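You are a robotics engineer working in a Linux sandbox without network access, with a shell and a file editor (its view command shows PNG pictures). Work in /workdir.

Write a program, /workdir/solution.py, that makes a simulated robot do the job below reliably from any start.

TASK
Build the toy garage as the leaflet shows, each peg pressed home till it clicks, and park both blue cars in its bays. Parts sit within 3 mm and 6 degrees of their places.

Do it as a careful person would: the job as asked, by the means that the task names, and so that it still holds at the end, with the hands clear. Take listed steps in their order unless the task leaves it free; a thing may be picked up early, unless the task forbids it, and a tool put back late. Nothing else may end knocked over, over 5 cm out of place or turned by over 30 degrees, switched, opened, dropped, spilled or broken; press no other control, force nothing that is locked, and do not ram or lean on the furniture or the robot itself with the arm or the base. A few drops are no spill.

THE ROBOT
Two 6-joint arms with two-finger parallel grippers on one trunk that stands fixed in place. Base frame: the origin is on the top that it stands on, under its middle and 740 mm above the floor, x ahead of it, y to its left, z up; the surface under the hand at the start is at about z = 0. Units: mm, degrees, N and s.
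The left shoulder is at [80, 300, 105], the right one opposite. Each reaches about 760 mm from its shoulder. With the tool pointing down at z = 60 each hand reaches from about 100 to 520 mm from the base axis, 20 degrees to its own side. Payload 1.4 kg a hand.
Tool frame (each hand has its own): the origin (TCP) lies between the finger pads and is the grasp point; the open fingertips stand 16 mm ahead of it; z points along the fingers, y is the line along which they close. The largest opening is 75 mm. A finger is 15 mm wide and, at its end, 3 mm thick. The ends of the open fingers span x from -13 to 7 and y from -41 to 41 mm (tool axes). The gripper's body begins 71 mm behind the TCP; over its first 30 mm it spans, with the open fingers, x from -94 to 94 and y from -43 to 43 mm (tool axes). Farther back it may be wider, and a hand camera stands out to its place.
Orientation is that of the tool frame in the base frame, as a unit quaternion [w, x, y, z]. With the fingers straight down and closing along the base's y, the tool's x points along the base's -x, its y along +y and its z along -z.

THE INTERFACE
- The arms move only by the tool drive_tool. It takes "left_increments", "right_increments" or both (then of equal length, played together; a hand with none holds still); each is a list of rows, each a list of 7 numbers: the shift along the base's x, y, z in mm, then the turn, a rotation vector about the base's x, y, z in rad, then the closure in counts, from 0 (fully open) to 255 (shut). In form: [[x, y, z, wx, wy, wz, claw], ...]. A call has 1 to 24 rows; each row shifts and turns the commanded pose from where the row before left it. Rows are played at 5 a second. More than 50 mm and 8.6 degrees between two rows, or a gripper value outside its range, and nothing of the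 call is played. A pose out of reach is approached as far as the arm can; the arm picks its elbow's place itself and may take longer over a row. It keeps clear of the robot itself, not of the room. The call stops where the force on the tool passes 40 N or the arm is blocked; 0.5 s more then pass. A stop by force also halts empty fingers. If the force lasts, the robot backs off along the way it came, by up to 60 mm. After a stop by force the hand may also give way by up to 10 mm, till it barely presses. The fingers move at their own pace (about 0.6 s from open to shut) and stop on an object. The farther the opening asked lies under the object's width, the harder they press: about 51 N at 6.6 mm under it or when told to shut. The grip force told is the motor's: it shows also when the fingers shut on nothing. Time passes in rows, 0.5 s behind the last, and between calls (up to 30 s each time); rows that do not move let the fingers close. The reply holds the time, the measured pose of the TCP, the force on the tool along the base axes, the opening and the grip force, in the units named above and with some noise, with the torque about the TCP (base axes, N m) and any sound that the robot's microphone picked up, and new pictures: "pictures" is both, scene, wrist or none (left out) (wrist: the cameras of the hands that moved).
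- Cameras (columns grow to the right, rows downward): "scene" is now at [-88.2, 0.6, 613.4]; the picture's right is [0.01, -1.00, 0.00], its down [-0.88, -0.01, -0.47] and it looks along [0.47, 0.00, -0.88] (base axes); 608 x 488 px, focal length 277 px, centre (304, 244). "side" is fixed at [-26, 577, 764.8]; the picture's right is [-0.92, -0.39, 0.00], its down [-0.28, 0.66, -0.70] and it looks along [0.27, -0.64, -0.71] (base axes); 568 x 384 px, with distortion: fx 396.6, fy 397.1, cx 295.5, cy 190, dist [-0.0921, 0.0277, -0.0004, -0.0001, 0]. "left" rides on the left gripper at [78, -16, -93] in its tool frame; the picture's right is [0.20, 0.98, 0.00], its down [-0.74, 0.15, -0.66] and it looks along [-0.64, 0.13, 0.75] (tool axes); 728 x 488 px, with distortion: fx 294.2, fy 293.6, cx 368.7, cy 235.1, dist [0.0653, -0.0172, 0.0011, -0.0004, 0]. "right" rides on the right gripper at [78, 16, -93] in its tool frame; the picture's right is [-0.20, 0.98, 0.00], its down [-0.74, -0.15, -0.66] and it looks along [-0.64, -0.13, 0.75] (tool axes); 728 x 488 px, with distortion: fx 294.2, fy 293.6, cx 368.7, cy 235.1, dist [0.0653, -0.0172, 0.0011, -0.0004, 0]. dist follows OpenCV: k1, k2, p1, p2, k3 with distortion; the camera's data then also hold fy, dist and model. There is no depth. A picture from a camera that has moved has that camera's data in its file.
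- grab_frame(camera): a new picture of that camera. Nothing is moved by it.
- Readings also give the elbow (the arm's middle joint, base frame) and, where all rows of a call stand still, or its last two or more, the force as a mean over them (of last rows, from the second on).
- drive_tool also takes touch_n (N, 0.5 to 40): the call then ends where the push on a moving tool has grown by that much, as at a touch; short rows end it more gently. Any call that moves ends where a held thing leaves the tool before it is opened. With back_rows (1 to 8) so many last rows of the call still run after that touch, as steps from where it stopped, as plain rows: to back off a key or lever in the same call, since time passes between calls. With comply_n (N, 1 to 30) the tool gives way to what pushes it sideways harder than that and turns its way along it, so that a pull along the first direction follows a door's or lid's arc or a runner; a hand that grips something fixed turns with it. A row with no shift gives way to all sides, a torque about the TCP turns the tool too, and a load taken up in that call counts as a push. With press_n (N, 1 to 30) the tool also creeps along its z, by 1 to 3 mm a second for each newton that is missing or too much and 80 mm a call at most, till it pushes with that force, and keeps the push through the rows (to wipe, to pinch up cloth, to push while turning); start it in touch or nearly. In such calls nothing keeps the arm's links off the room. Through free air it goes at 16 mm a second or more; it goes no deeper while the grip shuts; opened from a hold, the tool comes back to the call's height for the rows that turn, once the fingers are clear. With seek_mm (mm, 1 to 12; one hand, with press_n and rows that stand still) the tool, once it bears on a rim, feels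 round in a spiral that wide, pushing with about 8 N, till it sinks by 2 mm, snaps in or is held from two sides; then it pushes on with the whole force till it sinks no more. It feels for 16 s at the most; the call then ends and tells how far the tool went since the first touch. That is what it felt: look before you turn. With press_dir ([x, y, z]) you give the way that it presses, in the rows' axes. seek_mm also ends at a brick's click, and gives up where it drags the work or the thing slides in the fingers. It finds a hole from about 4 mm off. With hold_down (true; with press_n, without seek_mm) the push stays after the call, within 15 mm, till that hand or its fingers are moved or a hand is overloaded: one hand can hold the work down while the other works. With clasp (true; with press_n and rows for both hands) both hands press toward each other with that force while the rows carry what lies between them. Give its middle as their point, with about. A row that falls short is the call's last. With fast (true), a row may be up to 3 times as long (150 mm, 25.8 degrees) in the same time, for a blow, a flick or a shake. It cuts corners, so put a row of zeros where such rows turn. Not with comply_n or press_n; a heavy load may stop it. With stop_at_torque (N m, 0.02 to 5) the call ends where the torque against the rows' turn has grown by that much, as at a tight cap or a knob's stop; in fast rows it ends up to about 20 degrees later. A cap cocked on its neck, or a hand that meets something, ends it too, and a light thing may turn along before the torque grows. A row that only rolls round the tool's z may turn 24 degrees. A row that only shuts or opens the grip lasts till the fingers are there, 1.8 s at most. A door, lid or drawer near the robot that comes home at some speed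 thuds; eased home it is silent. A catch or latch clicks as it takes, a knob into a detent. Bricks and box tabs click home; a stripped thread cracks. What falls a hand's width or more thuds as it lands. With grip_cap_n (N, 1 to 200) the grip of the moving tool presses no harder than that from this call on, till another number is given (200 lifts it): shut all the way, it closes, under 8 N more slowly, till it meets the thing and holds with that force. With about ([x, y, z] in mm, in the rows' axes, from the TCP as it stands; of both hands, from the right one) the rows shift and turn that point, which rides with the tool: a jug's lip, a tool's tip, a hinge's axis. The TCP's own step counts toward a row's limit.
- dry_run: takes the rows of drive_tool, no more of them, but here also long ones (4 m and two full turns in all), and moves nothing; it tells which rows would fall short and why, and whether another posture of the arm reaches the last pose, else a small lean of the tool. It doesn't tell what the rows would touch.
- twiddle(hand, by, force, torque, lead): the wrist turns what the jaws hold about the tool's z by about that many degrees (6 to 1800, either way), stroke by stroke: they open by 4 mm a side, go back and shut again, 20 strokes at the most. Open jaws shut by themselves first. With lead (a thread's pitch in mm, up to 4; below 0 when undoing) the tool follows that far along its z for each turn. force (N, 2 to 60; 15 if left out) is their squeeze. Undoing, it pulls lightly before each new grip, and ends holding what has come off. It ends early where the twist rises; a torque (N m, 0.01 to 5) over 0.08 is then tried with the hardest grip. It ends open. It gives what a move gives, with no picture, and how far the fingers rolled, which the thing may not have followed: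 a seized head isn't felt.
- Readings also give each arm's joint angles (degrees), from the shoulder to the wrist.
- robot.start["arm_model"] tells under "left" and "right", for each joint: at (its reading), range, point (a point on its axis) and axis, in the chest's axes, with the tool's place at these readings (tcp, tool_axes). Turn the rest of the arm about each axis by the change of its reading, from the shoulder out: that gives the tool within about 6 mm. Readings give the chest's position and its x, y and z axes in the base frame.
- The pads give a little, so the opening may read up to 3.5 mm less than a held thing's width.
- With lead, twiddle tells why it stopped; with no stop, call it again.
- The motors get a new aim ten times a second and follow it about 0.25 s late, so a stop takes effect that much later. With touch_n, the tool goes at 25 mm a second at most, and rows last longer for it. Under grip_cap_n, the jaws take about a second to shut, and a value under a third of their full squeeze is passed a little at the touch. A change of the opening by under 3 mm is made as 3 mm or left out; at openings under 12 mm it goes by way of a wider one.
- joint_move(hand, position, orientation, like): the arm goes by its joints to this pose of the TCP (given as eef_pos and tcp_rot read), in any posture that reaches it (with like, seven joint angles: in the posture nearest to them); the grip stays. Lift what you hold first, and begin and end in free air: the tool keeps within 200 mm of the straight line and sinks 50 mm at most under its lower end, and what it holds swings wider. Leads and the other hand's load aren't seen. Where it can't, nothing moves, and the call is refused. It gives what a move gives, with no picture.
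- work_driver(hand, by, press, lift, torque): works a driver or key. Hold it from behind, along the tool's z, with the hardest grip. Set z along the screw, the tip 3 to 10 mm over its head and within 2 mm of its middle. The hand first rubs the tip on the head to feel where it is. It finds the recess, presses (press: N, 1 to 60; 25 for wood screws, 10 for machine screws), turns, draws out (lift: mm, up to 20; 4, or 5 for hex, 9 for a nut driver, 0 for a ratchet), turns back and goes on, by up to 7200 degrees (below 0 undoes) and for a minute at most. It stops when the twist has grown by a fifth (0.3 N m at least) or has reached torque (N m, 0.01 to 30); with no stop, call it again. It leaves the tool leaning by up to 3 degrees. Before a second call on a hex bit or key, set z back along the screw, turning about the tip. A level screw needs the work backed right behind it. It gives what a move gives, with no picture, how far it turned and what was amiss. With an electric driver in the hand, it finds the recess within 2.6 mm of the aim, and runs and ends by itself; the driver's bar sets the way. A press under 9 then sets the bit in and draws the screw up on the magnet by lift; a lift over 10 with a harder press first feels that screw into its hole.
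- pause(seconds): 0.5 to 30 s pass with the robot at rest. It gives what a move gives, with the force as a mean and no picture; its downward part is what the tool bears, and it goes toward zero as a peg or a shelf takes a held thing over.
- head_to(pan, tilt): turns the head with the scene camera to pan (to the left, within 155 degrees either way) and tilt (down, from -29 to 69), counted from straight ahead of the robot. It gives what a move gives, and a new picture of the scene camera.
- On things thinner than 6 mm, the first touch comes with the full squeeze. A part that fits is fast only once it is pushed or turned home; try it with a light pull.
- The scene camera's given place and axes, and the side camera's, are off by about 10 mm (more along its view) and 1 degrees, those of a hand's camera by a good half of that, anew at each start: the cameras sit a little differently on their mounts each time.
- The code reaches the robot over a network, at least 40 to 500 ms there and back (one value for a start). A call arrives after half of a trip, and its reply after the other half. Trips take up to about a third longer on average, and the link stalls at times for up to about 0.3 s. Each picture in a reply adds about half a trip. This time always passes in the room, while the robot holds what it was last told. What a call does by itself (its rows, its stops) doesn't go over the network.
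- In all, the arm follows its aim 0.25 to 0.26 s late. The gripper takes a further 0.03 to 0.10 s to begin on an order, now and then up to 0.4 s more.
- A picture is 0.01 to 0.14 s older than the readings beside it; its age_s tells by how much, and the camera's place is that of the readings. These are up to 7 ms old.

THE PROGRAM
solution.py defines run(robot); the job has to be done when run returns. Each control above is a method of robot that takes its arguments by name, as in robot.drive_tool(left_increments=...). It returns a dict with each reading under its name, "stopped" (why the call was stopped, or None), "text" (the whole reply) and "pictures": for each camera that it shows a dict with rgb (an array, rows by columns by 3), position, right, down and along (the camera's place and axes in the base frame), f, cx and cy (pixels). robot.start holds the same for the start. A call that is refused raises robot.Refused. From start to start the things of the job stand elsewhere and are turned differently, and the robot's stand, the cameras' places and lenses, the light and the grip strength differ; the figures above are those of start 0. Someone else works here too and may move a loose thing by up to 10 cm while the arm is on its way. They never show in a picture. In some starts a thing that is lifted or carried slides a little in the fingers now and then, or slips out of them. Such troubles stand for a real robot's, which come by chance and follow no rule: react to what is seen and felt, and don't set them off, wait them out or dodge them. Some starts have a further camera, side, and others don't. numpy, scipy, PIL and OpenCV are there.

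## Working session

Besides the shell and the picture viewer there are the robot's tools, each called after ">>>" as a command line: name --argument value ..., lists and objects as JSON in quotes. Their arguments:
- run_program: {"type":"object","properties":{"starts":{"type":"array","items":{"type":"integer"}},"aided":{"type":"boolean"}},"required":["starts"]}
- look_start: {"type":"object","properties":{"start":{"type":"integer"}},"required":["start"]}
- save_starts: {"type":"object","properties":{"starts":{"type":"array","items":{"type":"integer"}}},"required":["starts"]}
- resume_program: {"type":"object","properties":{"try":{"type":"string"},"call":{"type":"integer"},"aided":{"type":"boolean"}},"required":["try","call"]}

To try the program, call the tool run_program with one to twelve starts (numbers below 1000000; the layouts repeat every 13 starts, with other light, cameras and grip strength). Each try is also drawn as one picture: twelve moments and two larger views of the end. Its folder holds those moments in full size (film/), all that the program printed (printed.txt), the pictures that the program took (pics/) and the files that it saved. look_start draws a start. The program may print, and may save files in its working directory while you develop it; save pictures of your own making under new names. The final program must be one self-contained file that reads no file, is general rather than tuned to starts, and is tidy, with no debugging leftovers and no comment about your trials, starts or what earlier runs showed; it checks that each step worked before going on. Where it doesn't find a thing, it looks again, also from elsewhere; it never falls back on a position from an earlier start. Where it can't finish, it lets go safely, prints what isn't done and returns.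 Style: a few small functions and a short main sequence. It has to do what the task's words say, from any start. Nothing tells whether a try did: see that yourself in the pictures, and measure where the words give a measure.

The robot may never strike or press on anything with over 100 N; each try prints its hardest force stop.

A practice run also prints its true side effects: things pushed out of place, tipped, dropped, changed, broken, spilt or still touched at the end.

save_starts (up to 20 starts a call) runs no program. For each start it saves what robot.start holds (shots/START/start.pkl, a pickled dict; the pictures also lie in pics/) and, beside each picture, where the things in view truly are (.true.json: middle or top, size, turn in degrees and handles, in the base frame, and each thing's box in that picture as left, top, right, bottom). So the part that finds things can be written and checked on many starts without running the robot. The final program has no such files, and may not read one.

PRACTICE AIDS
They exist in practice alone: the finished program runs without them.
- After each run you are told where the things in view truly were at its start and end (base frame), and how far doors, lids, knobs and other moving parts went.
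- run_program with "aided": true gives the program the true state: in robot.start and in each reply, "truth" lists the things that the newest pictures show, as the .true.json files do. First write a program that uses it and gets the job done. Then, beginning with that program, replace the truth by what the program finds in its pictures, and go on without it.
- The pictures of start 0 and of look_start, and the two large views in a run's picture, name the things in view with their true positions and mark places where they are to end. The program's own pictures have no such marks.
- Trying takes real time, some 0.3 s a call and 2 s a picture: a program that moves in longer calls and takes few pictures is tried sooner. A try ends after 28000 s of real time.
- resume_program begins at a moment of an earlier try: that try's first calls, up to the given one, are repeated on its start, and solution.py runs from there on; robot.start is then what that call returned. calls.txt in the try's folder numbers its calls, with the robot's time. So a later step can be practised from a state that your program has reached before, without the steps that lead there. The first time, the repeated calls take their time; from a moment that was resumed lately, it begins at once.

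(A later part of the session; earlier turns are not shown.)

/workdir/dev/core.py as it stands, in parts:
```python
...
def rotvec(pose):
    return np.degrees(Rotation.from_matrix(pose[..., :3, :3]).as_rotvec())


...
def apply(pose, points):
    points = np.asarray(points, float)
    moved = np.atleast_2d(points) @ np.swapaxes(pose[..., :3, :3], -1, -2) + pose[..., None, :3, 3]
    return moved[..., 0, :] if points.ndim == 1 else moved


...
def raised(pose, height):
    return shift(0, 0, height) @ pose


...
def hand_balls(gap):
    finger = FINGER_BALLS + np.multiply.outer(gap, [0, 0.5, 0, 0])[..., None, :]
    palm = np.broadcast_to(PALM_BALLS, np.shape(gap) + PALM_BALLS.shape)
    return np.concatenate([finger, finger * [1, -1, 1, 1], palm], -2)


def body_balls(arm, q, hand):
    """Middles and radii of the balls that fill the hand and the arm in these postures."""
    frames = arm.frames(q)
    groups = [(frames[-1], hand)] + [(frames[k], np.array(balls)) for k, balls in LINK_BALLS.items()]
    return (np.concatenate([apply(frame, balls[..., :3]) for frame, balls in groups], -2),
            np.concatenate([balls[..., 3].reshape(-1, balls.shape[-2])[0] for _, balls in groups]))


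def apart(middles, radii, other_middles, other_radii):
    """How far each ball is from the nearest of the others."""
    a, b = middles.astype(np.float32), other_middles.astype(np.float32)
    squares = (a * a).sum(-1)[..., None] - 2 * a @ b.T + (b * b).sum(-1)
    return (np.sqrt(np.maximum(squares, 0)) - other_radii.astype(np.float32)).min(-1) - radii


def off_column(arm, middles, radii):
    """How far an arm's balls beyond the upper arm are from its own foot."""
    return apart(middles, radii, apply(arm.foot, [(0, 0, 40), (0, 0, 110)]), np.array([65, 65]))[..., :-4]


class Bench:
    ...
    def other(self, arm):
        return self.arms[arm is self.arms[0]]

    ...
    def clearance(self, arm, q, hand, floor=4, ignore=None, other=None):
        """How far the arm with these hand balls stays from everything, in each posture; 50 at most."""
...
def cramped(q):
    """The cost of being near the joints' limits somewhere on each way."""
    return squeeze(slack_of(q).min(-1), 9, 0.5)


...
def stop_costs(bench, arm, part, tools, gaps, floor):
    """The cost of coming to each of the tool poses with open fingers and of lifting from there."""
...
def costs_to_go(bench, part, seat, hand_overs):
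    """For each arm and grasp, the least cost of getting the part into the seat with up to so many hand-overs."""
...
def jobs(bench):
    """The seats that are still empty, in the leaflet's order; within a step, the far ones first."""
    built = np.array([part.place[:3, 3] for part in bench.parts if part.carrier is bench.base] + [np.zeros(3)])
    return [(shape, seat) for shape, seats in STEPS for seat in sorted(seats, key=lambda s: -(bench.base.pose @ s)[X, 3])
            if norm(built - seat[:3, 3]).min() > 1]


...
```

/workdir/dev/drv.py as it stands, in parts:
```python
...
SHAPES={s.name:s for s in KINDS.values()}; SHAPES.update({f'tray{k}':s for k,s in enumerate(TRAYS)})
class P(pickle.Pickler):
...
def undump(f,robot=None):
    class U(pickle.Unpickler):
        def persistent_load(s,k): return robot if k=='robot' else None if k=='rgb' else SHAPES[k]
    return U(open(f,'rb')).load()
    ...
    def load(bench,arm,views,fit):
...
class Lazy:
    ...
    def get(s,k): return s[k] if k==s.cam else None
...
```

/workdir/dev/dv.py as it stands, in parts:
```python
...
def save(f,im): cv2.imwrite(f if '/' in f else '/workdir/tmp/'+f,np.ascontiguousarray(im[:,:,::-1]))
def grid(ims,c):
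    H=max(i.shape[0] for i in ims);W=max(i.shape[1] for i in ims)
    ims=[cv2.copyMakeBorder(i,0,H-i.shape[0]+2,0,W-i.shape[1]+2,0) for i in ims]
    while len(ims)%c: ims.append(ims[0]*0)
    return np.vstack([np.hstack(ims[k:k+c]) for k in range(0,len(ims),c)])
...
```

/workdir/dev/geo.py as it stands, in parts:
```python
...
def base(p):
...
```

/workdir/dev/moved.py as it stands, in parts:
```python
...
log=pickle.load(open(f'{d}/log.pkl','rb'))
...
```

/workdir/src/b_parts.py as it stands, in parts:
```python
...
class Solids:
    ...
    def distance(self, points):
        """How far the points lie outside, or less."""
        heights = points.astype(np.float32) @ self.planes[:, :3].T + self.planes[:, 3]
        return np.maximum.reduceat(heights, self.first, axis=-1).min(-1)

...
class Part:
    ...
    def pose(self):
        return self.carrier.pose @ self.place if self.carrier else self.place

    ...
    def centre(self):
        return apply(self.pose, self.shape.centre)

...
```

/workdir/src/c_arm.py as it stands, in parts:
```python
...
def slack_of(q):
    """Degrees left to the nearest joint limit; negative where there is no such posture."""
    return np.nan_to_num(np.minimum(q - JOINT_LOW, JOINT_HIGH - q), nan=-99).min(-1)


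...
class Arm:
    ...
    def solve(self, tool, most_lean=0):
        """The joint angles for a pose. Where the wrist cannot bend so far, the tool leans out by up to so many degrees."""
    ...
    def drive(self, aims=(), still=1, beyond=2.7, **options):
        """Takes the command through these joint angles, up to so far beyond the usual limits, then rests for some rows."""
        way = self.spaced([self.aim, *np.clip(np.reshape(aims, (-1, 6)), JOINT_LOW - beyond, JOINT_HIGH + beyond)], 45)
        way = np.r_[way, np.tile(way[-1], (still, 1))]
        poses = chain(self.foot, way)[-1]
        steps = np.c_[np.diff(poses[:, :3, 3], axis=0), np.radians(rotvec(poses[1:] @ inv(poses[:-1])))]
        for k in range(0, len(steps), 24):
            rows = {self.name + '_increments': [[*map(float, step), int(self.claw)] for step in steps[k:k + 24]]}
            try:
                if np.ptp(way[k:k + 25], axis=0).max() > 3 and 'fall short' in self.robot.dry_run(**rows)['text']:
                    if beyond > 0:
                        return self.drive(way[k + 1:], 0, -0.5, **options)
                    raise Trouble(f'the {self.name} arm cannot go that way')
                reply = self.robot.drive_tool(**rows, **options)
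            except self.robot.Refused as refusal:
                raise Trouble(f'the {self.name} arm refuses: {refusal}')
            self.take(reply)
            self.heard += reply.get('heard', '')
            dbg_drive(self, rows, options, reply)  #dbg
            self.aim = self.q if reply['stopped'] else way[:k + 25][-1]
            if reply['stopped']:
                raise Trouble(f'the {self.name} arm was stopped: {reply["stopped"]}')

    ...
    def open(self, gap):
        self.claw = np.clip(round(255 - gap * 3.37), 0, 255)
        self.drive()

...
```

```bash
cd /workdir && cat src/b_parts.py | sed -n 1,203p; for s in 32 33 36; do echo "== $s"; grep "^== check" runs/024_start$s/out.txt | tail -12 | cut -c1-60 | uniq -f3 | tail -4; done
```

```text
# ---------------------------------------------------------------- the kit, as convex solids (origin: middle of the foot)

RED, ORANGE, YELLOW, GREEN, BLUE, BROWN, LIGHT, SLATE, DARK, GREY = range(10)
SIGHTS = unit(np.array([(np.cos(2.4 * k), np.sin(2.4 * k), np.tan(np.arcsin(k / 80))) for k in range(-79, 80)]))


def block(length, width, low, high, x=0, y=0):
    return [(x + i * length / 2, y + j * width / 2, z) for i in (-1, 1) for j in (-1, 1) for z in (low, high)]


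def lathe(profile, x=0, y=0):
    return [(x + r * np.cos(a), y + r * np.sin(a), z) for r, z in profile for a in np.arange(16) * np.pi / 8]


def prism(side, width, y=0):
    return [(x, y + j * width / 2, z) for x, z in side for j in (-1, 1)]


def peg(length, width, low, high, x, y):
    return block(length, width, low, high - 2, x, y) + block(length - 2.2, width - 2.2, low, high, x, y), GREY, 0


def paint(length, width, z, x, y, colour=LIGHT):
    return block(length, width, z, z + 0.1, x, y), colour, 0


class Solids:
    """A union of convex bodies."""

    def __init__(self, bodies):
        planes = [np.unique(ConvexHull(body).equations.round(5) + 0.0, axis=0) for body in bodies]
        self.first = np.cumsum([0] + [len(p) for p in planes[:-1]])
        self.planes = np.concatenate(planes).astype(np.float32)

    def distance(self, points):
        """How far the points lie outside, or less."""
        heights = points.astype(np.float32) @ self.planes[:, :3].T + self.planes[:, 3]
        return np.maximum.reduceat(heights, self.first, axis=-1).min(-1)

    def hides(self, points, eye):
        rate = (points - eye) @ self.planes[:, :3].T
        share = -(self.planes[:, :3] @ eye + self.planes[:, 3] + 0.05) / np.where(abs(rate) < 1e-9, 1e-9, rate)
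        enters = np.maximum.reduceat(np.where(rate < 0, share, -9), self.first, axis=1)
        leaves = np.minimum.reduceat(np.where(rate < 0, 9, share), self.first, axis=1)
        return ((enters < leaves) & (enters < 0.999) & (leaves > 0)).any(1)


def edge_samples(corners, step):
    """Points along the edges of a convex body: place, direction and the two faces' normals."""
    hull, samples, walked = ConvexHull(corners), [], step / 2
    for i, neighbours in enumerate(hull.neighbors):
        for j in neighbours[neighbours > i]:
            faces = hull.equations[[i, j], :3]
            if faces[0] @ faces[1] < 0.9999:
                a, b = hull.points[np.intersect1d(hull.simplices[i], hull.simplices[j])]
                length = norm(b - a)
                spots = [s for s in np.arange(walked % step, length, step) if length < 4 or 0.8 < s < length - 0.8]
                for s in spots or [length / 2] * int(length > 3.2 and len(corners) <= 16):
                    samples.append([a + (b - a) * s / length, (b - a) / length, *faces])
                walked -= length
    return np.reshape(samples, (-1, 4, 3))


class Shape:
    """One kind of part.

    bodies: (corners, colour, radius of the edges); symmetry: turns about z that leave it as it is;
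    rests: directions that can point down; key: a point within its first body;
    grips: (point, closing direction, width, cost); depths: (how far beyond the TCP that point may lie, cost);
    socket: where it takes its peg; step: spacing of the edge samples.
    """

    def __init__(self, name, bodies, key, grips=(), depths=((3, 0),), socket=(0, 0, 0), symmetry=1, rests=(), step=2.0):
        self.name, self.key, self.grips, self.depths, self.socket = name, np.array(key, float), grips, depths, socket
        self.turns = turn(Z, np.arange(symmetry) * 360 / symmetry)
        thick = [np.ptp(corners, axis=0).min() > 0.2 for corners, _, _ in bodies]
        solid = [body for body, is_thick in zip(bodies, thick) if is_thick]
        self.solids = Solids([corners for corners, _, _ in solid])
        self.corners = np.concatenate([corners for corners, _, _ in solid])
        low, high = self.corners.min(0), self.corners.max(0)
        self.size, self.centre, self.tint = high - low, (low + high) / 2, bodies[0][1]
        self.radius = norm(self.corners - self.centre).max()
        self.box = np.array(block(*self.size[:2], 0, high[Z]))
        self.rests = [self.resting(down) for down in [(0, 0, -1), *rests]]
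        samples = [edge_samples(b[0], step if is_thick else 2.5 * step) for b, is_thick in zip(bodies, thick)]
        body = np.repeat(np.arange(len(bodies)), [len(s) for s in samples])
        samples = np.concatenate(samples)
        keep = np.random.default_rng(0).permutation(np.flatnonzero(self.solids.distance(samples[:, 0]) > -0.2))
        self.points, self.along, self.face1, self.face2 = samples[keep].transpose(1, 0, 2)
        self.colour, self.bevel = (np.array([b[k] for b in bodies])[body[keep]] for k in (1, 2))
        self.painted = ~np.array(thick)[body[keep]]
        self.outward = unit(self.face1 + self.face2)
        self.seam = np.zeros(len(keep), bool)
        for corners, colour, _ in solid:
            self.seam |= (self.colour == colour) & (Solids([corners]).distance(self.points + self.outward * 0.5) < 0.1)
        self.depth = np.array([min(w for w in np.ptp(b[0], axis=0) if w > 0.2) / 2 for b in bodies])[body[keep]]
        self.middles, self.tints = np.array([np.mean(b[0], 0) for b in bodies]), np.array([b[1] for b in bodies])
        self.stakes = np.array([np.ptp(b[0], axis=0)[:2].min() for b in bodies[1:]] + [0])[np.arange(len(bodies)) - 1]
        self.outlines = np.array([self.outline(sight) for sight in SIGHTS])

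    def outline(self, sight):
        """The samples at which a colour ends, seen from that direction."""
        k = np.flatnonzero((self.face1 @ sight * (self.face2 @ sight) < 0) & ~self.seam & (self.colour != GREY))[:240]
        return np.resize(k[~self.solids.hides(self.points[k], self.centre + 1000 * sight)], 160)

    def resting(self, down):
        """The pose in which it rests on z = 0 with that direction down, its key point over the origin."""
        down = unit(np.array(down, float))
        axis = unit(np.cross(down, [0, 0, -1])) if abs(down[Z]) < 1 - 1e-6 else np.array([1, 0, 0])
        pose = twist(np.r_[0, 0, 0, axis * np.degrees(np.arccos(-down[Z]))])
        key = apply(pose, self.key)
        return shift(-key[X], -key[Y], -apply(pose, self.corners)[:, Z].min()) @ pose


BOTH = (-1, 1)
ALONG, ACROSS, UPRIGHT = np.eye(3)
TIP = (11, 0.8)
WEDGE = [(-60.3, 0), (60.3, 0), (60.3, 5.7), (-60.3, 82)]
WHEEL = [(6.5 * np.cos(a), 6.5 + 6.5 * np.sin(a)) for a in np.arange(16) * np.pi / 8]
BASE_PEGS = [*[peg(10, 10, 14, 24, x, 68 * s) for x in (-122, 0) for s in BOTH],
             peg(11, 5, 14, 23, -85, 0), peg(11, 5, 14, 23, -37, 0), peg(24, 10, 14, 23, 45.4, 0)]
DECK_PEGS = [peg(5, 11, 6, 15, -62, 0), *[peg(7, 7, 6, 15, -62, 41 * s) for s in BOTH],
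             *[peg(30, 3.5, 6, 14, 0, 73 * s) for s in BOTH]]

BASE = Shape('base', [(block(279.8, 169.8, 0, 14), SLATE, 1.5), paint(123.5, 34.4, 14, -69.7, 0), *BASE_PEGS,
                      *[paint(17.2, 3.7, 14, 29.45 * k - 120.3, 52.8 * s) for k in range(9) for s in BOTH]],
             key=(80, 0, 12), step=4)
DECK = Shape('deck', [(block(150.5, 164.6, 0, 6), GREEN, 1), (block(56, 10, 6, 21.7), LIGHT, 1), *DECK_PEGS,
                      *[(lathe([(4.7, 6), (4.7, 6.1)], 61 * i, 68 * j), GREY, 0) for i in BOTH for j in BOTH],
                      *[paint(76, 1.4, 6, 0, 34 * i + 20.4 * j) for i in BOTH for j in BOTH],
                      *[paint(1.4, 42, 6, 37.65 * j, 34 * i) for i in BOTH for j in BOTH]],
             key=(52, 0, 5), grips=[((x, 0, 15), ACROSS, 10, abs(x) / 15) for x in (-18, 0, 18)], depths=[(10, 0)], step=4)
RAMP = Shape('ramp', [(prism([*WEDGE[:2], (60.3, 1), (-60.3, 75.5)], 47.6), ORANGE, 0),
                      *[(prism(WEDGE, 3, 22.5 * s), ORANGE, 0) for s in BOTH]],
             key=(-25, 0, 25), socket=(-30.7, 0, 0), depths=[(3, 0), (10, 0.3)], step=3,
             grips=[*[((x, 0, z), ACROSS, 48, cost) for x, z, cost in ((-30, 35, 0), (-45, 58, 0.5), (-18, 42, 0.2), (-3, 32, 0.5))],
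                    *[((15, y, 16.5), unit(np.array([0.278, 0, 0.96])), 42, 1) for y in (-6, 6)]],
             rests=[(0, 1, 0), (0, -1, 0), (-1, 0, 0), (76.3, 0, 120.6)])
PILLAR = Shape('pillar', [(block(18, 18, 0, 70), RED, 1), (lathe([(3.8, 70), (3.8, 80.6), (3.1, 82)]), RED, 0)],
               key=(0, 0, 35), grips=[((0, 0, z), way, 18, 0) for z in (20, 54) for way in (ALONG, ACROSS)],
               depths=[(3, 0), TIP], symmetry=4, rests=[(0, 1, 0)])
PUMP = Shape('pump', [(block(22.8, 15.9, 39, 45), RED, 1.8), (block(22, 15, 0, 39), LIGHT, 1.5),
                      *[(block(3, 3.9, 14, 32, 12.1 * s), DARK, 1.2) for s in BOTH],
                      *[(block(14, 0.1, 24.8, 34, 0, 7.55 * s), DARK, 0) for s in BOTH]],
             key=(0, 0, 42), depths=[(3, 0), TIP, (16, 2.5)], symmetry=2,
             grips=[((0, 0, 31), ACROSS, 16, 0), ((0, 0, 11), ACROSS, 15, 0.3), ((0, 0, 41), ALONG, 23, 0.5),
                    ((0, 0, 6), ALONG, 22, 0.3), ((0, 0, 23), ALONG, 27, 1), ((0, 0, 22.5), UPRIGHT, 45, 1)],
             rests=[(0, 1, -0.01), (1, 0, -0.17), (0, 0, 1)], step=1.5)
LAMP = Shape('lamp', [(block(13.8, 13.8, 0, 18), DARK, 0.7), (lathe([(3.8, 18), (2.9, 52.4)]), DARK, 0),
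                      (lathe([(4.1, 52.4), (7.55, 57.6), (7.55, 63.5), (3.1, 67.5)]), LIGHT, 0)],
             key=(0, 0, 9), depths=[(9, 0), (12, 0.3)], symmetry=4, rests=[(0, 1, -0.01)], step=1.5,
             grips=[((0, 0, z), way, width, cost) for z, width, cost in ((12, 14, 0), (60, 15, 3)) for way in (ALONG, ACROSS)])
SIGN = Shape('sign', [(block(4, 28, 35.2, 63), BLUE, 0.8), (block(13, 19, 0, 15.7), BLUE, 0.8),
                      (block(3.6, 5.8, 15.7, 35.2), GREY, 0)],
             key=(0, 10, 49), depths=[(9, 0), (12.5, 0.3)], symmetry=2, rests=[(1, 0, 0.095), (0, 1, -0.13)], step=1.5,
             grips=[((0, 0, 10.5), ALONG, 13, 0), ((0, 0, 10.5), ACROSS, 19, 0.3), ((0, 0, 50), ALONG, 4, 1),
                    ((0, 0, 50), ACROSS, 28, 2)])
RAIL = Shape('railing', [(block(40, 9, 0, 11), YELLOW, 0.5), (block(90, 8.6, 19.2, 24), YELLOW, 0.5),
                         *[(block(6, 8.6, 11, 19.2, 14 * s), YELLOW, 0.5) for s in BOTH],
                         *[(block(6, 8.6, 0, 19.2, 42.1 * s), YELLOW, 0.5) for s in BOTH]],
             key=(0, 0, 5.5), depths=[(3, 0), (9, 0), (13, 0.5)], symmetry=2, rests=[(0, 1, 0), (0, 0, 1)],
             grips=[((0, 0, 14), ACROSS, 9, 0), *[((x, 0, 15), ACROSS, 9, 1) for x in (-40, 40)],
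                    *[((x, 0, 12), UPRIGHT, 24, 0.5) for x in (-42, -14, 14, 42)]])
CAR = Shape('car', [(prism([(-33, 4), (33, 4), (33, 17), (-13.8, 17.4), (-33, 14)], 29.3), BLUE, 2),
                    (prism([(-11, 17), (25, 17), (13, 25), (-4, 25)], 23.8), DARK, 1),
                    (block(19, 25.2, 25, 26, 4.4), YELLOW, 0.4),
                    *[(prism([(x + 20.1 * i, z) for x, z in WHEEL], 4, 14 * j), DARK, 0.5) for i in BOTH for j in BOTH]],
            key=(-22, 0, 11), depths=[(8, 0), (14, 1)], rests=[(0, 1, 0), (0, -1, 0), (0, 0, 1)],
            grips=[((0, 0, 11), ACROSS, 30, 0), *[((x, 0, 10), ACROSS, 32, 1) for x in (-21, 21)], ((4, 0, 15), UPRIGHT, 26, 2)])


def tray(length, width):
    return Shape('tray', [(block(length - 6, width - 6, 0, 1), BROWN, 0),
                          *[(block(3, width - 6, 0, 10.5, s * (length - 3) / 2), BROWN, 1) for s in BOTH],
                          *[(block(length - 6, 3, 0, 10.5, 0, s * (width - 3) / 2), BROWN, 1) for s in BOTH]],
                 key=(0, 0, 0.5), step=10)


TRAYS = [tray(312, 254), tray(312, 220)]


class Part:
    """A thing whose place is given in the frame of its carrier: the table (None), an arm's tool or the base."""

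    def __init__(self, shape, place):
        self.shape, self.place, self.carrier, self.source = shape, place, None, place

    def attach(self, carrier):
        self.place, self.carrier = inv(carrier.pose) @ self.pose if carrier else self.pose, carrier

    @property
    def pose(self):
        return self.carrier.pose @ self.place if self.carrier else self.place

    @property
    def centre(self):
        return apply(self.pose, self.shape.centre)

    @property
    def lowest(self):
        return apply(self.pose, self.shape.corners)[:, Z].min()


== 32
== checkpoint 403 pillar cpu 83 clock 671.4
== checkpoint 403 pillar cpu 84 clock 671.4
== checkpoint 403 pillar cpu 86 clock 671.4
== checkpoint 403 pillar cpu 87 clock 671.4
== 33
== checkpoint 724 car cpu 126 clock 1180.9
== checkpoint 724 car cpu 127 clock 1180.9
== checkpoint 724 car cpu 128 clock 1180.9
== checkpoint 724 car cpu 129 clock 1180.9
== 36
== checkpoint 794 car cpu 137 clock 1199.5
== checkpoint 798 car cpu 138 clock 1202.2
== checkpoint 802 car cpu 139 clock 1204.9
== checkpoint 806 car cpu 140 clock 1207.7
```

```bash
cd /workdir && cat > dev/y1.py <<'E'
from plan import *
d,n,kind=sys.argv[1:4]
bench=undump(f'/workdir/runs/{d}/cp{int(n):04d}.pkl'); shape=SHAPES[kind]
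for p in bench.parts: print(p.shape.name,p.centre.round(),rotvec(p.pose).round(),round(p.lowest,1),bool(p.carrier))
seat=bench.base.pose@jobs(bench)[0][1]; g=GRASPS[shape]
print('mishaps',bench.mishaps); bench.mishaps=0
for part in [p for p in bench.parts if p.shape is shape and not p.carrier]:
    for arm in bench.arms:
        tools=part.pose@g.poses
        c=stop_costs(bench,arm,part,tools,g.gaps,part.lowest)[0]
        strict=arm.solve(np.stack([tools,raised(tools,13)],1)); ok=np.isfinite(cramped(strict))
        print(arm.name,'pick finite',np.isfinite(c).sum(),'of',len(c),'reach',ok.sum(),np.sort(c)[:5].round(1))
        k=np.flatnonzero(ok)
        if len(k):
            q=arm.solve(np.concatenate([tools[k,None]@BACK_OFF,raised(tools[k],35)[:,None]],1),LEAN)
            room=bench.clearance(arm,np.nan_to_num(q),hand_balls(g.gaps[k])[:,None],part.lowest,part).min(1)
            for j in np.argsort(-room)[:6]: print('   ',k[j],room[j].round(1),tools[k[j]][:3,2].round(2),q[j,0].round(),slack_of(q[j]).round())
for h in (0,3):
    c=costs_to_go(bench,part,seat,h); print(h,[(np.isfinite(x).sum(),np.sort(x)[:3].round(1)) for x in c])
E
cd dev; python y1.py 024_start33 724 car; python y1.py 024_start32 403 pillar; python y1.py 024_start36 794 car; tail -40 ../runs/024_start36/out.txt | cut -c1-200 | head -30
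```

```text
base [245. 127.  12.] [  -0.    0. -177.] -0.0 False
deck [306. 130.  95.] [  -0.   -0. -177.] 83.8 True
ramp [169. 124.  55.] [  -0.    0. -177.] 14.0 True
pillar [370.  65.  55.] [ 0. -0. 93.] 14.0 True
pillar [242. 195.  55.] [  0.  -0. -87.] 14.1 True
pillar [248.  59.  55.] [ 0. -0.  3.] 14.0 True
pillar [364. 201.  55.] [-0.  0. 93.] 14.0 True
car [ 176. -179.   12.] [ -0.  -0. -85.] -1.4 False
car [307.  96. 103.] [  -0.    0. -177.] 90.0 True
sign [368. 133. 122.] [   0.   -0. -177.] 90.1 True
railing [ 298. -123.   15.] [ 0. -0. 90.] 2.6 False
railing [ 352. -211.    8.] [  -3. -124.  127.] 2.9 False
pump [282. 129.  37.] [ 0. -0.  3.] 14.2 True
pump [330. 131.  37.] [  -0.    0. -177.] 14.1 True
lamp [369.  92. 124.] [-0. -0.  3.] 89.9 True
lamp [366. 174. 124.] [-0. -0.  3.] 90.0 True
tray [ 353. -161.    5.] [ -0.   0. 180.] -0.0 False
tray [338. 410.   5.] [ 0. -0.  6.] -0.0 False
mishaps 8
left pick finite 0 of 258 reach 36 [inf inf inf inf inf]
    220 -0.7 [ 0.02 -0.26 -0.96] [-77.  55.  46.  65.  -2.   6.] [18. 16. 14. 10.  5.]
    172 -0.7 [ 0.02 -0.26 -0.96] [-77.  56.  46.  64.  -2.   6.] [18. 17. 14. 11.  6.]
    218 -0.8 [ 0.04 -0.5  -0.86] [-76.  37.  81.  33.  -4.   6.] [52. 50. 48. 45. 45.]
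    170 -1.4 [ 0.04 -0.5  -0.86] [-76.  38.  81.  32.  -4.   6.] [53. 51. 49. 46. 46.]
    124 -1.4 [ 0.02 -0.26 -0.96] [-76.  42.  69.  55.  -2.   7.] [30. 27. 24. 21. 23.]
    122 -1.8 [ 0.04 -0.5  -0.86] [-75.  28.  95.  28.  -5.   6.] [57. 55. 52. 49. 50.]
right pick finite 0 of 258 reach 80 [inf inf inf inf inf]
    178 -0.4 [-0.04  0.49 -0.87] [-11. -18. 156.  52.  30.  71.] [14. 18. 20. 14. 20.]
    179 -0.5 [-0.04  0.49 -0.87] [ 21. -31. 152.  51.  30. -72.] [18. 22. 20. 14. 24.]
    181 -0.5 [-0.06  0.7  -0.71] [  2. -26. 154.  56.  46. -95.] [16. 11.  3. -4. 19.]
    177 -0.5 [-0.02  0.25 -0.97] [ 38. -26. 148.  51.  14. -57.] [22. 26. 23. 17. 25.]
    221 -0.5 [ 0.02 -0.26 -0.96] [ 58.  -0. 134.  59.  -8. -36.] [26. 21. 16. 11. 17.]
    175 -0.5 [-0. -0. -1.] [ 50. -14. 141.  54.   1. -45.] [29. 26. 21. 16. 22.]
0 [(np.int64(19), array([3.4, 3.8, 4.8])), (np.int64(8), array([ 4.9,  7.1, 10.8]))]
3 [(np.int64(252), array([3.4, 3.8, 4.8])), (np.int64(252), array([4.9, 7.1, 9.5]))]
base [285. 266.  12.] [  0.   0. -94.] -0.0 False
deck [342. 551.  25.] [ 0. -0. -7.] 14.2 False
ramp [185. 589.  28.] [ 71. -67. -67.] 3.4 False
pillar [361. 382.  55.] [ -0.  -0. 176.] 14.0 True
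pillar [225. 392.  55.] [  0.   0. -94.] 14.0 True
pillar [352. 261.  55.] [  0.  -0. 176.] 14.0 True
car [183.   2.  16.] [ -2.   1. -88.] 2.5 False
sign [ 275. -142.   37.] [-0.  0. 91.] 5.0 False
railing [ 196. -107.    8.] [-80.  51. -51.] 3.0 False
railing [361. 106.   4.] [ -15.  120. -119.] -0.8 False
pump [287. 303.  37.] [ -0.  -0. -94.] 14.1 True
pump [291. 351.  37.] [  0.  -0. -94.] 14.2 True
lamp [344.  36.  38.] [-0. -1.  1.] 3.8 False
lamp [346. -23.  37.] [ 0. -0.  2.] 3.6 False
car [  -6. -115.   11.] [ 0. -1.  8.] -1.9 False
tray [296. -55.   5.] [   0.   -0. -180.] -0.1 False
tray [277. 542.   5.] [ -0.   0. 179.] -0.0 False
pillar [397. 328.  11.] [ -38.  112. -108.] -0.1 False
mishaps 8
left pick finite 0 of 380 reach 66 [inf inf inf inf inf]
    59 -4.5 [-0.09  0.   -1.  ] [ 1. 26. 97. 60. -0. 57.] [25. 21. 17. 12. 18.]
    61 -5.8 [ 0.05 -0.21 -0.98] [  7.  19. 105.  52. -13.  63.] [33. 28. 24. 20. 25.]
    253 -7.6 [ 0.19 -0.42 -0.89] [  9.  17. 110.  43. -26.  63.] [42. 37. 32. 28. 34.]
    13 -7.9 [ 0.05 -0.21 -0.98] [  7.  20. 106.  50. -13.  63.] [35. 30. 26. 21. 27.]
    255 -8.0 [ 0.32 -0.59 -0.74] [ 17.  14. 117.  36. -41.  68.] [43. 43. 38. 32. 41.]
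    11 -8.0 [-0.09  0.   -1.  ] [ 1. 26. 98. 58. -0. 57.] [27. 23. 18. 14. 20.]
right pick finite 0 of 380 reach 44 [inf inf inf inf inf]
    150 -44.8 [ 0.66  0.75 -0.06] [ 72.  78.  53. -39. -24. -84.] [25. 30. 30. 30. 27.]
    102 -45.2 [ 0.66  0.75 -0.06] [ 71.  81.  47. -36. -23. -84.] [19. 30. 30. 30. 23.]
    344 -45.3 [ 0.83  0.55 -0.08] [ 72.  82.  43. -31. -39. -83.] [15. 27. 32. 32. 19.]
    296 -45.9 [ 0.83  0.55 -0.08] [ 72.  85.  37. -28. -39. -83.] [ 9. 23. 32. 32. 13.]
    148 -46.4 [ 0.45  0.89 -0.04] [ 67.  74.  65. -48.  -5. -85.] [29. 29. 27. 23. 29.]
    342 -46.6 [ 0.66  0.75 -0.06] [ 69.  73.  64. -45. -21. -84.] [30. 30. 30. 27. 30.]
0 [(np.int64(68), array([0.7, 0.7, 0.7])), (np.int64(24), array([155.5, 155.5, 155.5]))]
3 [(np.int64(336), array([0.7, 0.7, 0.7])), (np.int64(332), array([5.7, 5.7, 5.7]))]
base [327. 193.  12.] [ 0.  0. 85.] -0.0 False
deck [322. 132.  95.] [-0. -0. 85.] 83.8 True
ramp [333. 269.  55.] [ 0.  0. 85.] 14.0 True
pillar [249.  77.  55.] [  0.  -0. 175.] 14.0 True
pillar [384.  66.  55.] [ 0. -0. -5.] 14.0 True
pillar [395. 187.  55.] [-0. -0. -5.] 14.2 True
car [  61. -143.   13.] [  0.   1. 126.] 0.2 False
car [356. 129. 103.] [ 0.  0. 85.] 90.0 True
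sign [316.  71. 122.] [-0.  0. 85.] 90.1 True
railing [ 272. -122.    8.] [-88.  28. -28.] 3.4 False
railing [340. -15.   8.] [-89.  17. -19.] 2.8 False
pump [320. 108.  37.] [  0.  -0. -95.] 14.2 True
lamp [358.  67. 124.] [ 0.  0. -5.] 89.9 True
lamp [276.  74. 124.] [ -0.   0. -95.] 90.0 True
tray [345. 493.   5.] [ -0.  -0. 180.] -0.0 False
tray [ 344. -110.    5.] [  -0.    0. -180.] -0.0 False
pump [324. 156.  37.] [ -0.  -0. -95.] 14.2 True
pillar [259. 199.  55.] [-0. -0. 85.] 14.1 True
mishaps 5
left pick finite 5 of 258 reach 34 [ 2.   3.9  4.1 10.6 12.2]
    17 3.2 [-0.01 -0.01 -1.  ] [-86.  50.  53.  74.  -1. -31.] [11.  6.  1.  4.  2.]
    84 1.9 [ 0.15 -0.22 -0.96] [-88.  39.  72.  54.   8. -33.] [31. 28. 24. 21. 24.]
    175 1.8 [-0.01 -0.01 -1.  ] [-88.  45.  63.  70.  -1. -33.] [15. 11.  6.  1.  7.]
    82 1.3 [-0.01 -0.01 -1.  ] [-85.  58.  39.  81.  -1. -30.] [  4.   5. -99. -99. -99.]
    1 1.0 [-0.01 -0.01 -1.  ] [-86.  50.  54.  73.  -1. -31.] [12.  7.  2.  3.  3.]
    127 0.8 [-0.01 -0.01 -1.  ] [-88.  45.  64.  68.  -1. -33.] [17. 12.  8.  3.  9.]
right pick finite 3 of 258 reach 69 [2.1 2.3 9.2 inf inf]
    172 2.8 [-0.16  0.2  -0.97] [ 93. -22. 145.  41.   9. -34.] [25. 28. 31. 27. 31.]
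    220 2.6 [-0.16  0.2  -0.97] [ 93. -23. 145.  43.   9. -34.] [25. 29. 31. 25. 32.]
    16 1.1 [-0.01 -0.01 -1.  ] [ 97. -12. 138.  52.   1. -31.] [32. 28. 23. 18. 24.]
    0 -0.5 [-0.01 -0.01 -1.  ] [ 97. -12. 139.  50.   1. -31.] [31. 30. 25. 20. 26.]
    81 -1.4 [-0.01 -0.01 -1.  ] [ 94. -17. 142.  52.   1. -34.] [28. 27. 22. 17. 23.]
    36 -1.8 [-0.01 -0.01 -1.  ] [ 94. -16. 143.  51.   1. -34.] [27. 29. 23. 19. 25.]
0 [(np.int64(34), array([2.5, 3.3, 3.5])), (np.int64(4), array([ 5.5,  9.6, 14.7]))]
3 [(np.int64(252), array([2.5, 3.3, 3.5])), (np.int64(252), array([5.5, 8.8, 8.9]))]
      track car [0.85 0.78 0.78 0.78 0.75] [-0.04 -0.01 -0.07 -0.04  0.01  0.01]
the left arm cannot go that way
== checkpoint 786 car cpu 135 clock 1194.0
pick car [  61.37 -143.19   13.53] left 17 [-0.01 -0.01 -1.  ]
  open 61.8 43
    [788] look left [ 0.18 -0.23  0.02  0.03  0.    0.  ] car:0.85/199
      track car [0.85 0.78 0.78 0.78 0.76] [ 0.01 -0.   -0.1  -0.03 -0.01 -0.  ]
the left arm cannot go that way
== checkpoint 790 car cpu 136 clock 1196.8
pick car [  61.4  -143.19   13.52] left 17 [-0.01 -0.01 -1.  ]
  open 61.8 43
    [792] look left [-0.07  0.03  0.04 -0.02 -0.01  0.  ] car:0.83/199
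      track car [0.85 0.78 0.78 0.78 0.75] [ 0.04 -0.01 -0.16 -0.04 -0.01 -0.01]
the left arm cannot go that way
== checkpoint 794 car cpu 137 clock 1199.5
pick car [  61.4  -143.2    13.48] left 17 [-0.01 -0.01 -1.  ]
  open 61.8 43
    [796] look left [ 0.14 -0.02  0.02  0.01 -0.01  0.  ] car:0.84/199
      track car [0.85 0.78 0.78 0.78 0.77] [ 0.03 -0.01 -0.11 -0.02 -0.02 -0.01]
the left arm cannot go that way
== checkpoint 798 car cpu 138 clock 1202.2
pick car [  61.42 -143.22   13.46] left 17 [-0.01 -0.01 -1.  ]
  open 61.8 43
    [800] look left [-0.03 -0.03  0.09  0.04 -0.05  0.  ] car:0.85/199
      track car [0.84 0.77 0.78 0.78 0.76] [-0.04 -0.03 -0.2  -0.04 -0.07  0.03]
the left arm cannot go that way
== checkpoint 802 car cpu 139 clock 1204.9
pick car [  61.43 -143.21   13.45] left 17 [-0.01 -0.01 -1.  ]
  open 61.8 43
    [804] look left [ 0.43  0.08 -0.15 -0.05 -0.01  0.01] car:0.84/199
```

```bash
cd /workdir/dev && cat > y2.py <<'E'
from drv import *
d=sys.argv[1]; log=pickle.load(open(f'/workdir/runs/{d}/log.pkl','rb'))
last=None
for n,(name,a,r) in enumerate(log):
    if name=='dry_run' and 'fall short' in r['text']:
        t=r['text'][:520]
        if t[:60]!=last: print(n,t.replace('\n',' | '))
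        last=t[:60]
E
python y2.py 024_start36 | head -8; for s in 26 28 29 31 32 33 34 37 38; do echo == $s; python y2.py 024_start$s | head -3| cut -c1-330; done; grep -n "pick car" ../runs/024_start3[36]/out.txt | head; cat moved.py | head -30; python moved.py ../runs/024_start33 | tail -8
```

```text
771 left hand would fall short: row 5, 6 (row 5: the arm would meet the robot's body; short by 6.0 mm and 0.0 degrees; no clear posture reaches the last pose from here; it does with the tool turned by [-17.0, 23.0, -8.0] degrees about the base axes)
779 left hand would fall short: row 6 (row 6: the arm would meet the other arm; short by 7.0 mm and 1.0 degrees; no clear posture reaches the last pose from here; it does with the tool turned by [-8.0, 13.0, 0.0] degrees about the base axes)
785 left hand would fall short: row 7 (row 7: the arm would meet the other arm; short by 7.0 mm and 1.0 degrees; no clear posture reaches the last pose from here; it does with the tool turned by [-8.0, 12.0, 0.0] degrees about the base axes)
== 26
== 28
== 29
== 31
1213 right hand would fall short: row 6, 7, 8 (row 6: the arm can't take that pose from this posture; short by 18.0 mm and 4.0 degrees; another posture of the arm reaches the last pose)
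== 32
== 33
== 34
== 37
== 38
../runs/024_start33/out.txt:464:pick car [ 243.81 -102.36   17.02] right 21 [ 0.02  0.5  -0.87]
../runs/024_start36/out.txt:479:pick car [226.86 -36.39  17.14] left 0 [ 0. -0. -1.]
../runs/024_start36/out.txt:507:pick car [  61.18 -143.27   13.39] left 84 [ 0.16 -0.22 -0.96]
../runs/024_start36/out.txt:513:pick car [  61.51 -143.3    13.55] left 17 [-0.   -0.01 -1.  ]
../runs/024_start36/out.txt:519:pick car [  61.38 -143.27   13.55] left 17 [-0.01 -0.01 -1.  ]
../runs/024_start36/out.txt:525:pick car [  61.37 -143.19   13.53] left 17 [-0.01 -0.01 -1.  ]
../runs/024_start36/out.txt:531:pick car [  61.4  -143.19   13.52] left 17 [-0.01 -0.01 -1.  ]
../runs/024_start36/out.txt:537:pick car [  61.4  -143.2    13.48] left 17 [-0.01 -0.01 -1.  ]
../runs/024_start36/out.txt:543:pick car [  61.42 -143.22   13.46] left 17 [-0.01 -0.01 -1.  ]
../runs/024_start36/out.txt:549:pick car [  61.43 -143.21   13.45] left 17 [-0.01 -0.01 -1.  ]
from drv import *
d=sys.argv[1]
log=pickle.load(open(f'{d}/log.pkl','rb'))
last={}
for n,(name,k,r) in enumerate(log):
    for t in r.get('truth') or []:
        key=t.get('id') or t['name']
        c=[p for p in last.get(key,[]) if norm(np.array(p['centre'])-t['centre'])<2 and abs(p.get('tilt',0)-t.get('tilt',0))<4]
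        if not c:
            if n and (len(sys.argv)<3 or sys.argv[2] in t['name']): print(n,round(r['clock']),t['name'],t['centre'],t.get('yaw'),t.get('tilt'))
            last.setdefault(key,[]).append(t)
678 1108 lamp post [360.0, 178.0, 133.0] -86.0 1
680 1112 lamp post [362.0, 176.0, 129.0] -86.0 2
682 1114 lamp post [360.0, 176.0, 125.0] -87.0 0
688 1119 garage base [239.0, 129.0, 12.0] -177.0 0
708 1155 mini coupe [238.0, -101.0, 49.0] -90.0 0
711 1161 mini coupe [300.0, 100.0, 137.0] -176.0 2
714 1166 mini coupe [303.0, 97.0, 107.0] -176.0 1
719 1174 mini coupe [303.0, 98.0, 103.0] -177.0 1
```

View /workdir/start0/pics/000_side.png

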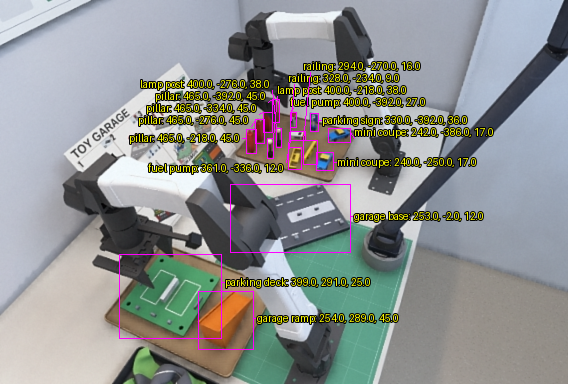

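```bash
cd /workdir/dev && cat >> drv.py <<'E'
def limiter(bench,arm,q,hand,floor,ignore):
    "which obstacle and ball limit the clearance"
    q=np.reshape(q,(-1,6)); m,r=body_balls(arm,q,hand); out={}
    out['floor']=(m[...,2]-r-floor)[:,:-4]; out['room']=bench.room.distance(m)-r; out['column']=off_column(arm,m,r)
    mate=bench.other(arm); b,s=body_balls(mate,mate.parked,hand_balls(mate.gap)); out['mate']=apart(m,r,b,s)
    for i,p in enumerate(bench.parts):
        if p is not ignore: out[f'{p.shape.name}{i}']=p.shape.solids.distance(apply(inv(p.pose),m))-r
    return ' '.join(f'{k}:{v.min():.1f}@{np.unravel_index(v.argmin(),v.shape)[1]}' for k,v in sorted(out.items(),key=lambda kv:kv[1].min())[:3])
E
sed -i 's/,q\[j,0\].round(),slack_of(q\[j\]).round())/,q[j,0].round(),limiter(bench,arm,q[j],hand_balls(g.gaps[k[j]]),part.lowest,part))/; s/^for p in bench.parts: print.*$//' y1.py
python y1.py 024_start33 724 car | head -8; python y1.py 024_start32 403 pillar | head -8; python y1.py 024_start36 794 car | head -16
python - <<'E'
from drv import *
b=undump('/workdir/runs/024_start32/cp0403.pkl'); p=b.parts[-1]; print(p.pose.round(2))
log=pickle.load(open('/workdir/runs/024_start32/log.pkl','rb'))
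print([t for t in log[-1][2].get('truth',[])][:3]); print(log[0][2].keys()); print(log[0][2]['arm_model'].keys())
E
ls ../runs/024_start32/ | grep jpg | tail -5; ls ../runs/024_start32/film
```

```text
mishaps 8
left pick finite 0 of 258 reach 36 [inf inf inf inf inf]
    220 -0.7 [ 0.02 -0.26 -0.96] [-77.  55.  46.  65.  -2.   6.] tray16:-0.7@0 floor:7.4@0 mate:54.5@92
    172 -0.7 [ 0.02 -0.26 -0.96] [-77.  56.  46.  64.  -2.   6.] tray16:-0.7@0 floor:1.7@0 mate:55.0@92
    218 -0.8 [ 0.04 -0.5  -0.86] [-76.  37.  81.  33.  -4.   6.] tray16:-0.8@3 floor:6.2@0 mate:59.7@92
    170 -1.4 [ 0.04 -0.5  -0.86] [-76.  38.  81.  32.  -4.   6.] tray16:-1.4@0 floor:1.0@0 mate:59.3@92
    124 -1.4 [ 0.02 -0.26 -0.96] [-76.  42.  69.  55.  -2.   7.] tray16:-1.4@0 floor:7.3@0 deck1:58.0@98
    122 -1.8 [ 0.04 -0.5  -0.86] [-75.  28.  95.  28.  -5.   6.] tray16:-1.8@3 floor:6.0@0 deck1:37.6@98
mishaps 8
left pick finite 0 of 380 reach 66 [inf inf inf inf inf]
    59 -4.5 [-0.09  0.   -1.  ] [ 1. 26. 97. 60. -0. 57.] base0:-4.5@35 room:2.4@93 floor:7.0@0
    61 -5.8 [ 0.05 -0.21 -0.98] [  7.  19. 105.  52. -13.  63.] base0:-5.8@35 pillar3:3.0@83 floor:5.7@0
    253 -7.6 [ 0.19 -0.42 -0.89] [  9.  17. 110.  43. -26.  63.] pillar3:-7.6@101 floor:2.8@0 base0:7.4@47
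    13 -7.9 [ 0.05 -0.21 -0.98] [  7.  20. 106.  50. -13.  63.] base0:-7.9@38 floor:-2.1@0 pillar3:2.6@102
    255 -8.0 [ 0.32 -0.59 -0.74] [ 17.  14. 117.  36. -41.  68.] pillar3:-8.0@83 base0:1.0@99 floor:2.1@0
    11 -8.0 [-0.09  0.   -1.  ] [ 1. 26. 98. 58. -0. 57.] base0:-8.0@38 room:-1.3@93 floor:-1.0@0
mishaps 5
left pick finite 5 of 258 reach 34 [ 2.   3.9  4.1 10.6 12.2]
    17 3.2 [-0.01 -0.01 -1.  ] [-86.  50.  53.  74.  -1. -31.] mate:3.2@103 floor:9.7@0 room:22.7@98
    84 1.9 [ 0.15 -0.22 -0.96] [-88.  39.  72.  54.   8. -33.] room:1.9@98 floor:7.4@0 mate:22.3@103
    175 1.8 [-0.01 -0.01 -1.  ] [-88.  45.  63.  70.  -1. -33.] room:1.8@98 floor:8.6@0 mate:9.3@103
    82 1.3 [-0.01 -0.01 -1.  ] [-85.  58.  39.  81.  -1. -30.] floor:nan@0 room:nan@0 column:nan@0
    1 1.0 [-0.01 -0.01 -1.  ] [-86.  50.  54.  73.  -1. -31.] mate:1.0@103 floor:3.7@0 room:21.0@98
    127 0.8 [-0.01 -0.01 -1.  ] [-88.  45.  64.  68.  -1. -33.] room:0.8@98 floor:2.6@0 mate:7.4@103
right pick finite 3 of 258 reach 69 [2.1 2.3 9.2 inf inf]
    172 2.8 [-0.16  0.2  -0.97] [ 93. -22. 145.  41.   9. -34.] floor:1.4@35 column:2.8@98 room:15.9@106
    220 2.6 [-0.16  0.2  -0.97] [ 93. -23. 145.  43.   9. -34.] column:2.6@98 floor:7.2@35 room:14.3@106
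    16 1.1 [-0.01 -0.01 -1.  ] [ 97. -12. 138.  52.   1. -31.] room:1.1@103 column:7.3@98 floor:9.7@35
    0 -0.5 [-0.01 -0.01 -1.  ] [ 97. -12. 139.  50.   1. -31.] room:-0.5@103 floor:3.7@35 column:6.9@98
    81 -1.4 [-0.01 -0.01 -1.  ] [ 94. -17. 142.  52.   1. -34.] column:-1.4@98 floor:8.8@35 room:21.4@70
    36 -1.8 [-0.01 -0.01 -1.  ] [ 94. -16. 143.  51.   1. -34.] column:-1.8@98 floor:2.8@35 room:21.0@103
0 [(np.int64(34), array([2.5, 3.3, 3.5])), (np.int64(4), array([ 5.5,  9.6, 14.7]))]
[[ -0.83  -0.09   0.55 374.64]
 [ -0.55   0.    -0.84 362.7 ]
 [  0.08  -1.    -0.05  13.24]
 [  0.     0.     0.     1.  ]]
[{'name': 'garage base', 'centre': [293.0, 261.0, 12.0], 'size': [280.0, 170.0, 24.0], 'yaw': -94.0, 'tilt': 0, 'foot_top_z': [0.0, 24.0]}, {'name': 'parking deck', 'centre': [354.0, 547.0, 25.0], 'size': [150.0, 164.0, 22.0], 'yaw': -7.0, 'tilt': 0, 'foot_top_z': [14.0, 36.0]}, {'name': 'mini coupe', 'centre': [190.0, 0.0, 17.0], 'size': [66.0, 32.0, 26.0], 'yaw': -90.0, 'tilt': 0, 'foot_top_z': [4.0, 30.0]}]
dict_keys(['stopped', 'text', 'clock', 'left_eef_pos', 'left_tcp_rot', 'left_ft_force', 'left_wrist_torque', 'left_gripper_width', 'left_grip_force', 'left_joint angles', 'left_elbow', 'right_eef_pos', 'right_tcp_rot', 'right_ft_force', 'right_wrist_torque', 'right_gripper_width', 'right_grip_force', 'right_joint angles', 'right_elbow', 'chest position', 'chest axes', 'head pan, tilt', 'truth', 'pictures', 'arm_model'])
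dict_keys(['left', 'right'])
v0340.jpg
v0360.jpg
v0363.jpg
v0379.jpg
v0382.jpg
00_0s.png
01_23s.png
02_59s.png
03_85s.png
04_110s.png
05_164s.png
06_215s.png
07_275s.png
08_343s.png
09_428s.png
10_566s.png
11_689s.png
```

```bash
cd /workdir/dev && python - <<'E'
from drv import *
import glob
fs=sorted((f for f in glob.glob('/workdir/runs/024_start32/pics/*.png')),key=lambda f:int(os.path.basename(f).split('_')[0]))[-4:]
save('m.png',grid([cv2.imread(f)[:,:,::-1] for f in fs],2))
E
tail -42 ../runs/024_start32/out.txt | head -26 | cut -c1-220
```

```text
  line [-3.88  0.76 -1.87 -0.23 -0.36  0.18] [1.  0.7 1.6]
  at grasp [ 1.    0.    1.16 -0.03  0.56 -0.11] [0.1 0.3 0.3]
  gap 17.2 18 [-0.7  1.5  0.4]
      track pillar [0.78 0.72 0.45 0.53 0.48] [ 0.21  0.79 -0.18  0.06 -2.22  0.09]
    [374] load left 0.78 slid [-0.56  0.79 -1.03  0.06 -2.74  0.09] truth-mine [-7.11 -2.98 -0.62] tilt 0/2
  direct left [ 1.94   inf   inf 25.95]
seat left [ 0.03  0.46 -0.89] [  5.52   0.79  28.35 174.89   0.16 -42.4 ]
    [379] look left [-0.12 -1.37  0.07  0.31  0.17 -0.27] base:0.75/89 pillar:0.44/75 pump:0.79/150
      track pillar [0.83 0.79 0.58 0.54 0.68] [ 0.25  0.73  0.01  0.06  0.53 -0.04]
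    [379] load left 0.83 slid [-0.32  0.73 -1.02  0.06 -2.22 -0.05] truth-mine [0.69 0.98 0.7 ] tilt 3/2
  off [ 2.04 -6.69 33.32] [-1.42 -1.08 -1.14]
    [382] look left [-0.56 -0.59  0.07 -0.28 -0.18  0.06] base:0.91/77 pillar:0.74/42 pump:0.74/23 pump:0.82/152
      track pillar [0.81 0.74 0.56 0.48 0.53] [ 0.14  0.61 -0.58  0.38  0.16  0.21]
    [382] load left 0.81 slid [-0.18  0.61 -1.6   0.38 -2.06  0.2 ] truth-mine [0.78 0.54 0.29] tilt 2/1
  off [-2.66 -2.87 10.71] [-0.28  0.47 -0.38]
  aimed [-0.  0. -0.] [ 1.51  0.11 12.84] [ 0.81 -0.63  0.  ]
  pecked [-0.16 -0.04  9.29] [-3.5 -1.8 10.2]
  jiggled [-4.25 -0.74  4.6 ] [-0.3 -0.8  0.3]
  down [-0.64 -0.53  1.4 ] [ 1.2 -2.3  2.5]
  press 10 [-1.59 -1.52  0.06] [-0.8 -0.5 11.7]
    [396] left  {'heard': 'snap'}
  press 17 [-3.03 -2.38 -2.21] [-0.7 -1.7 17.9]
== checkpoint 401 pillar cpu 69 clock 661.6
no way to take a pillar to its place
== checkpoint 403 pillar cpu 75 clock 671.4
no way to take a pillar to its place
```

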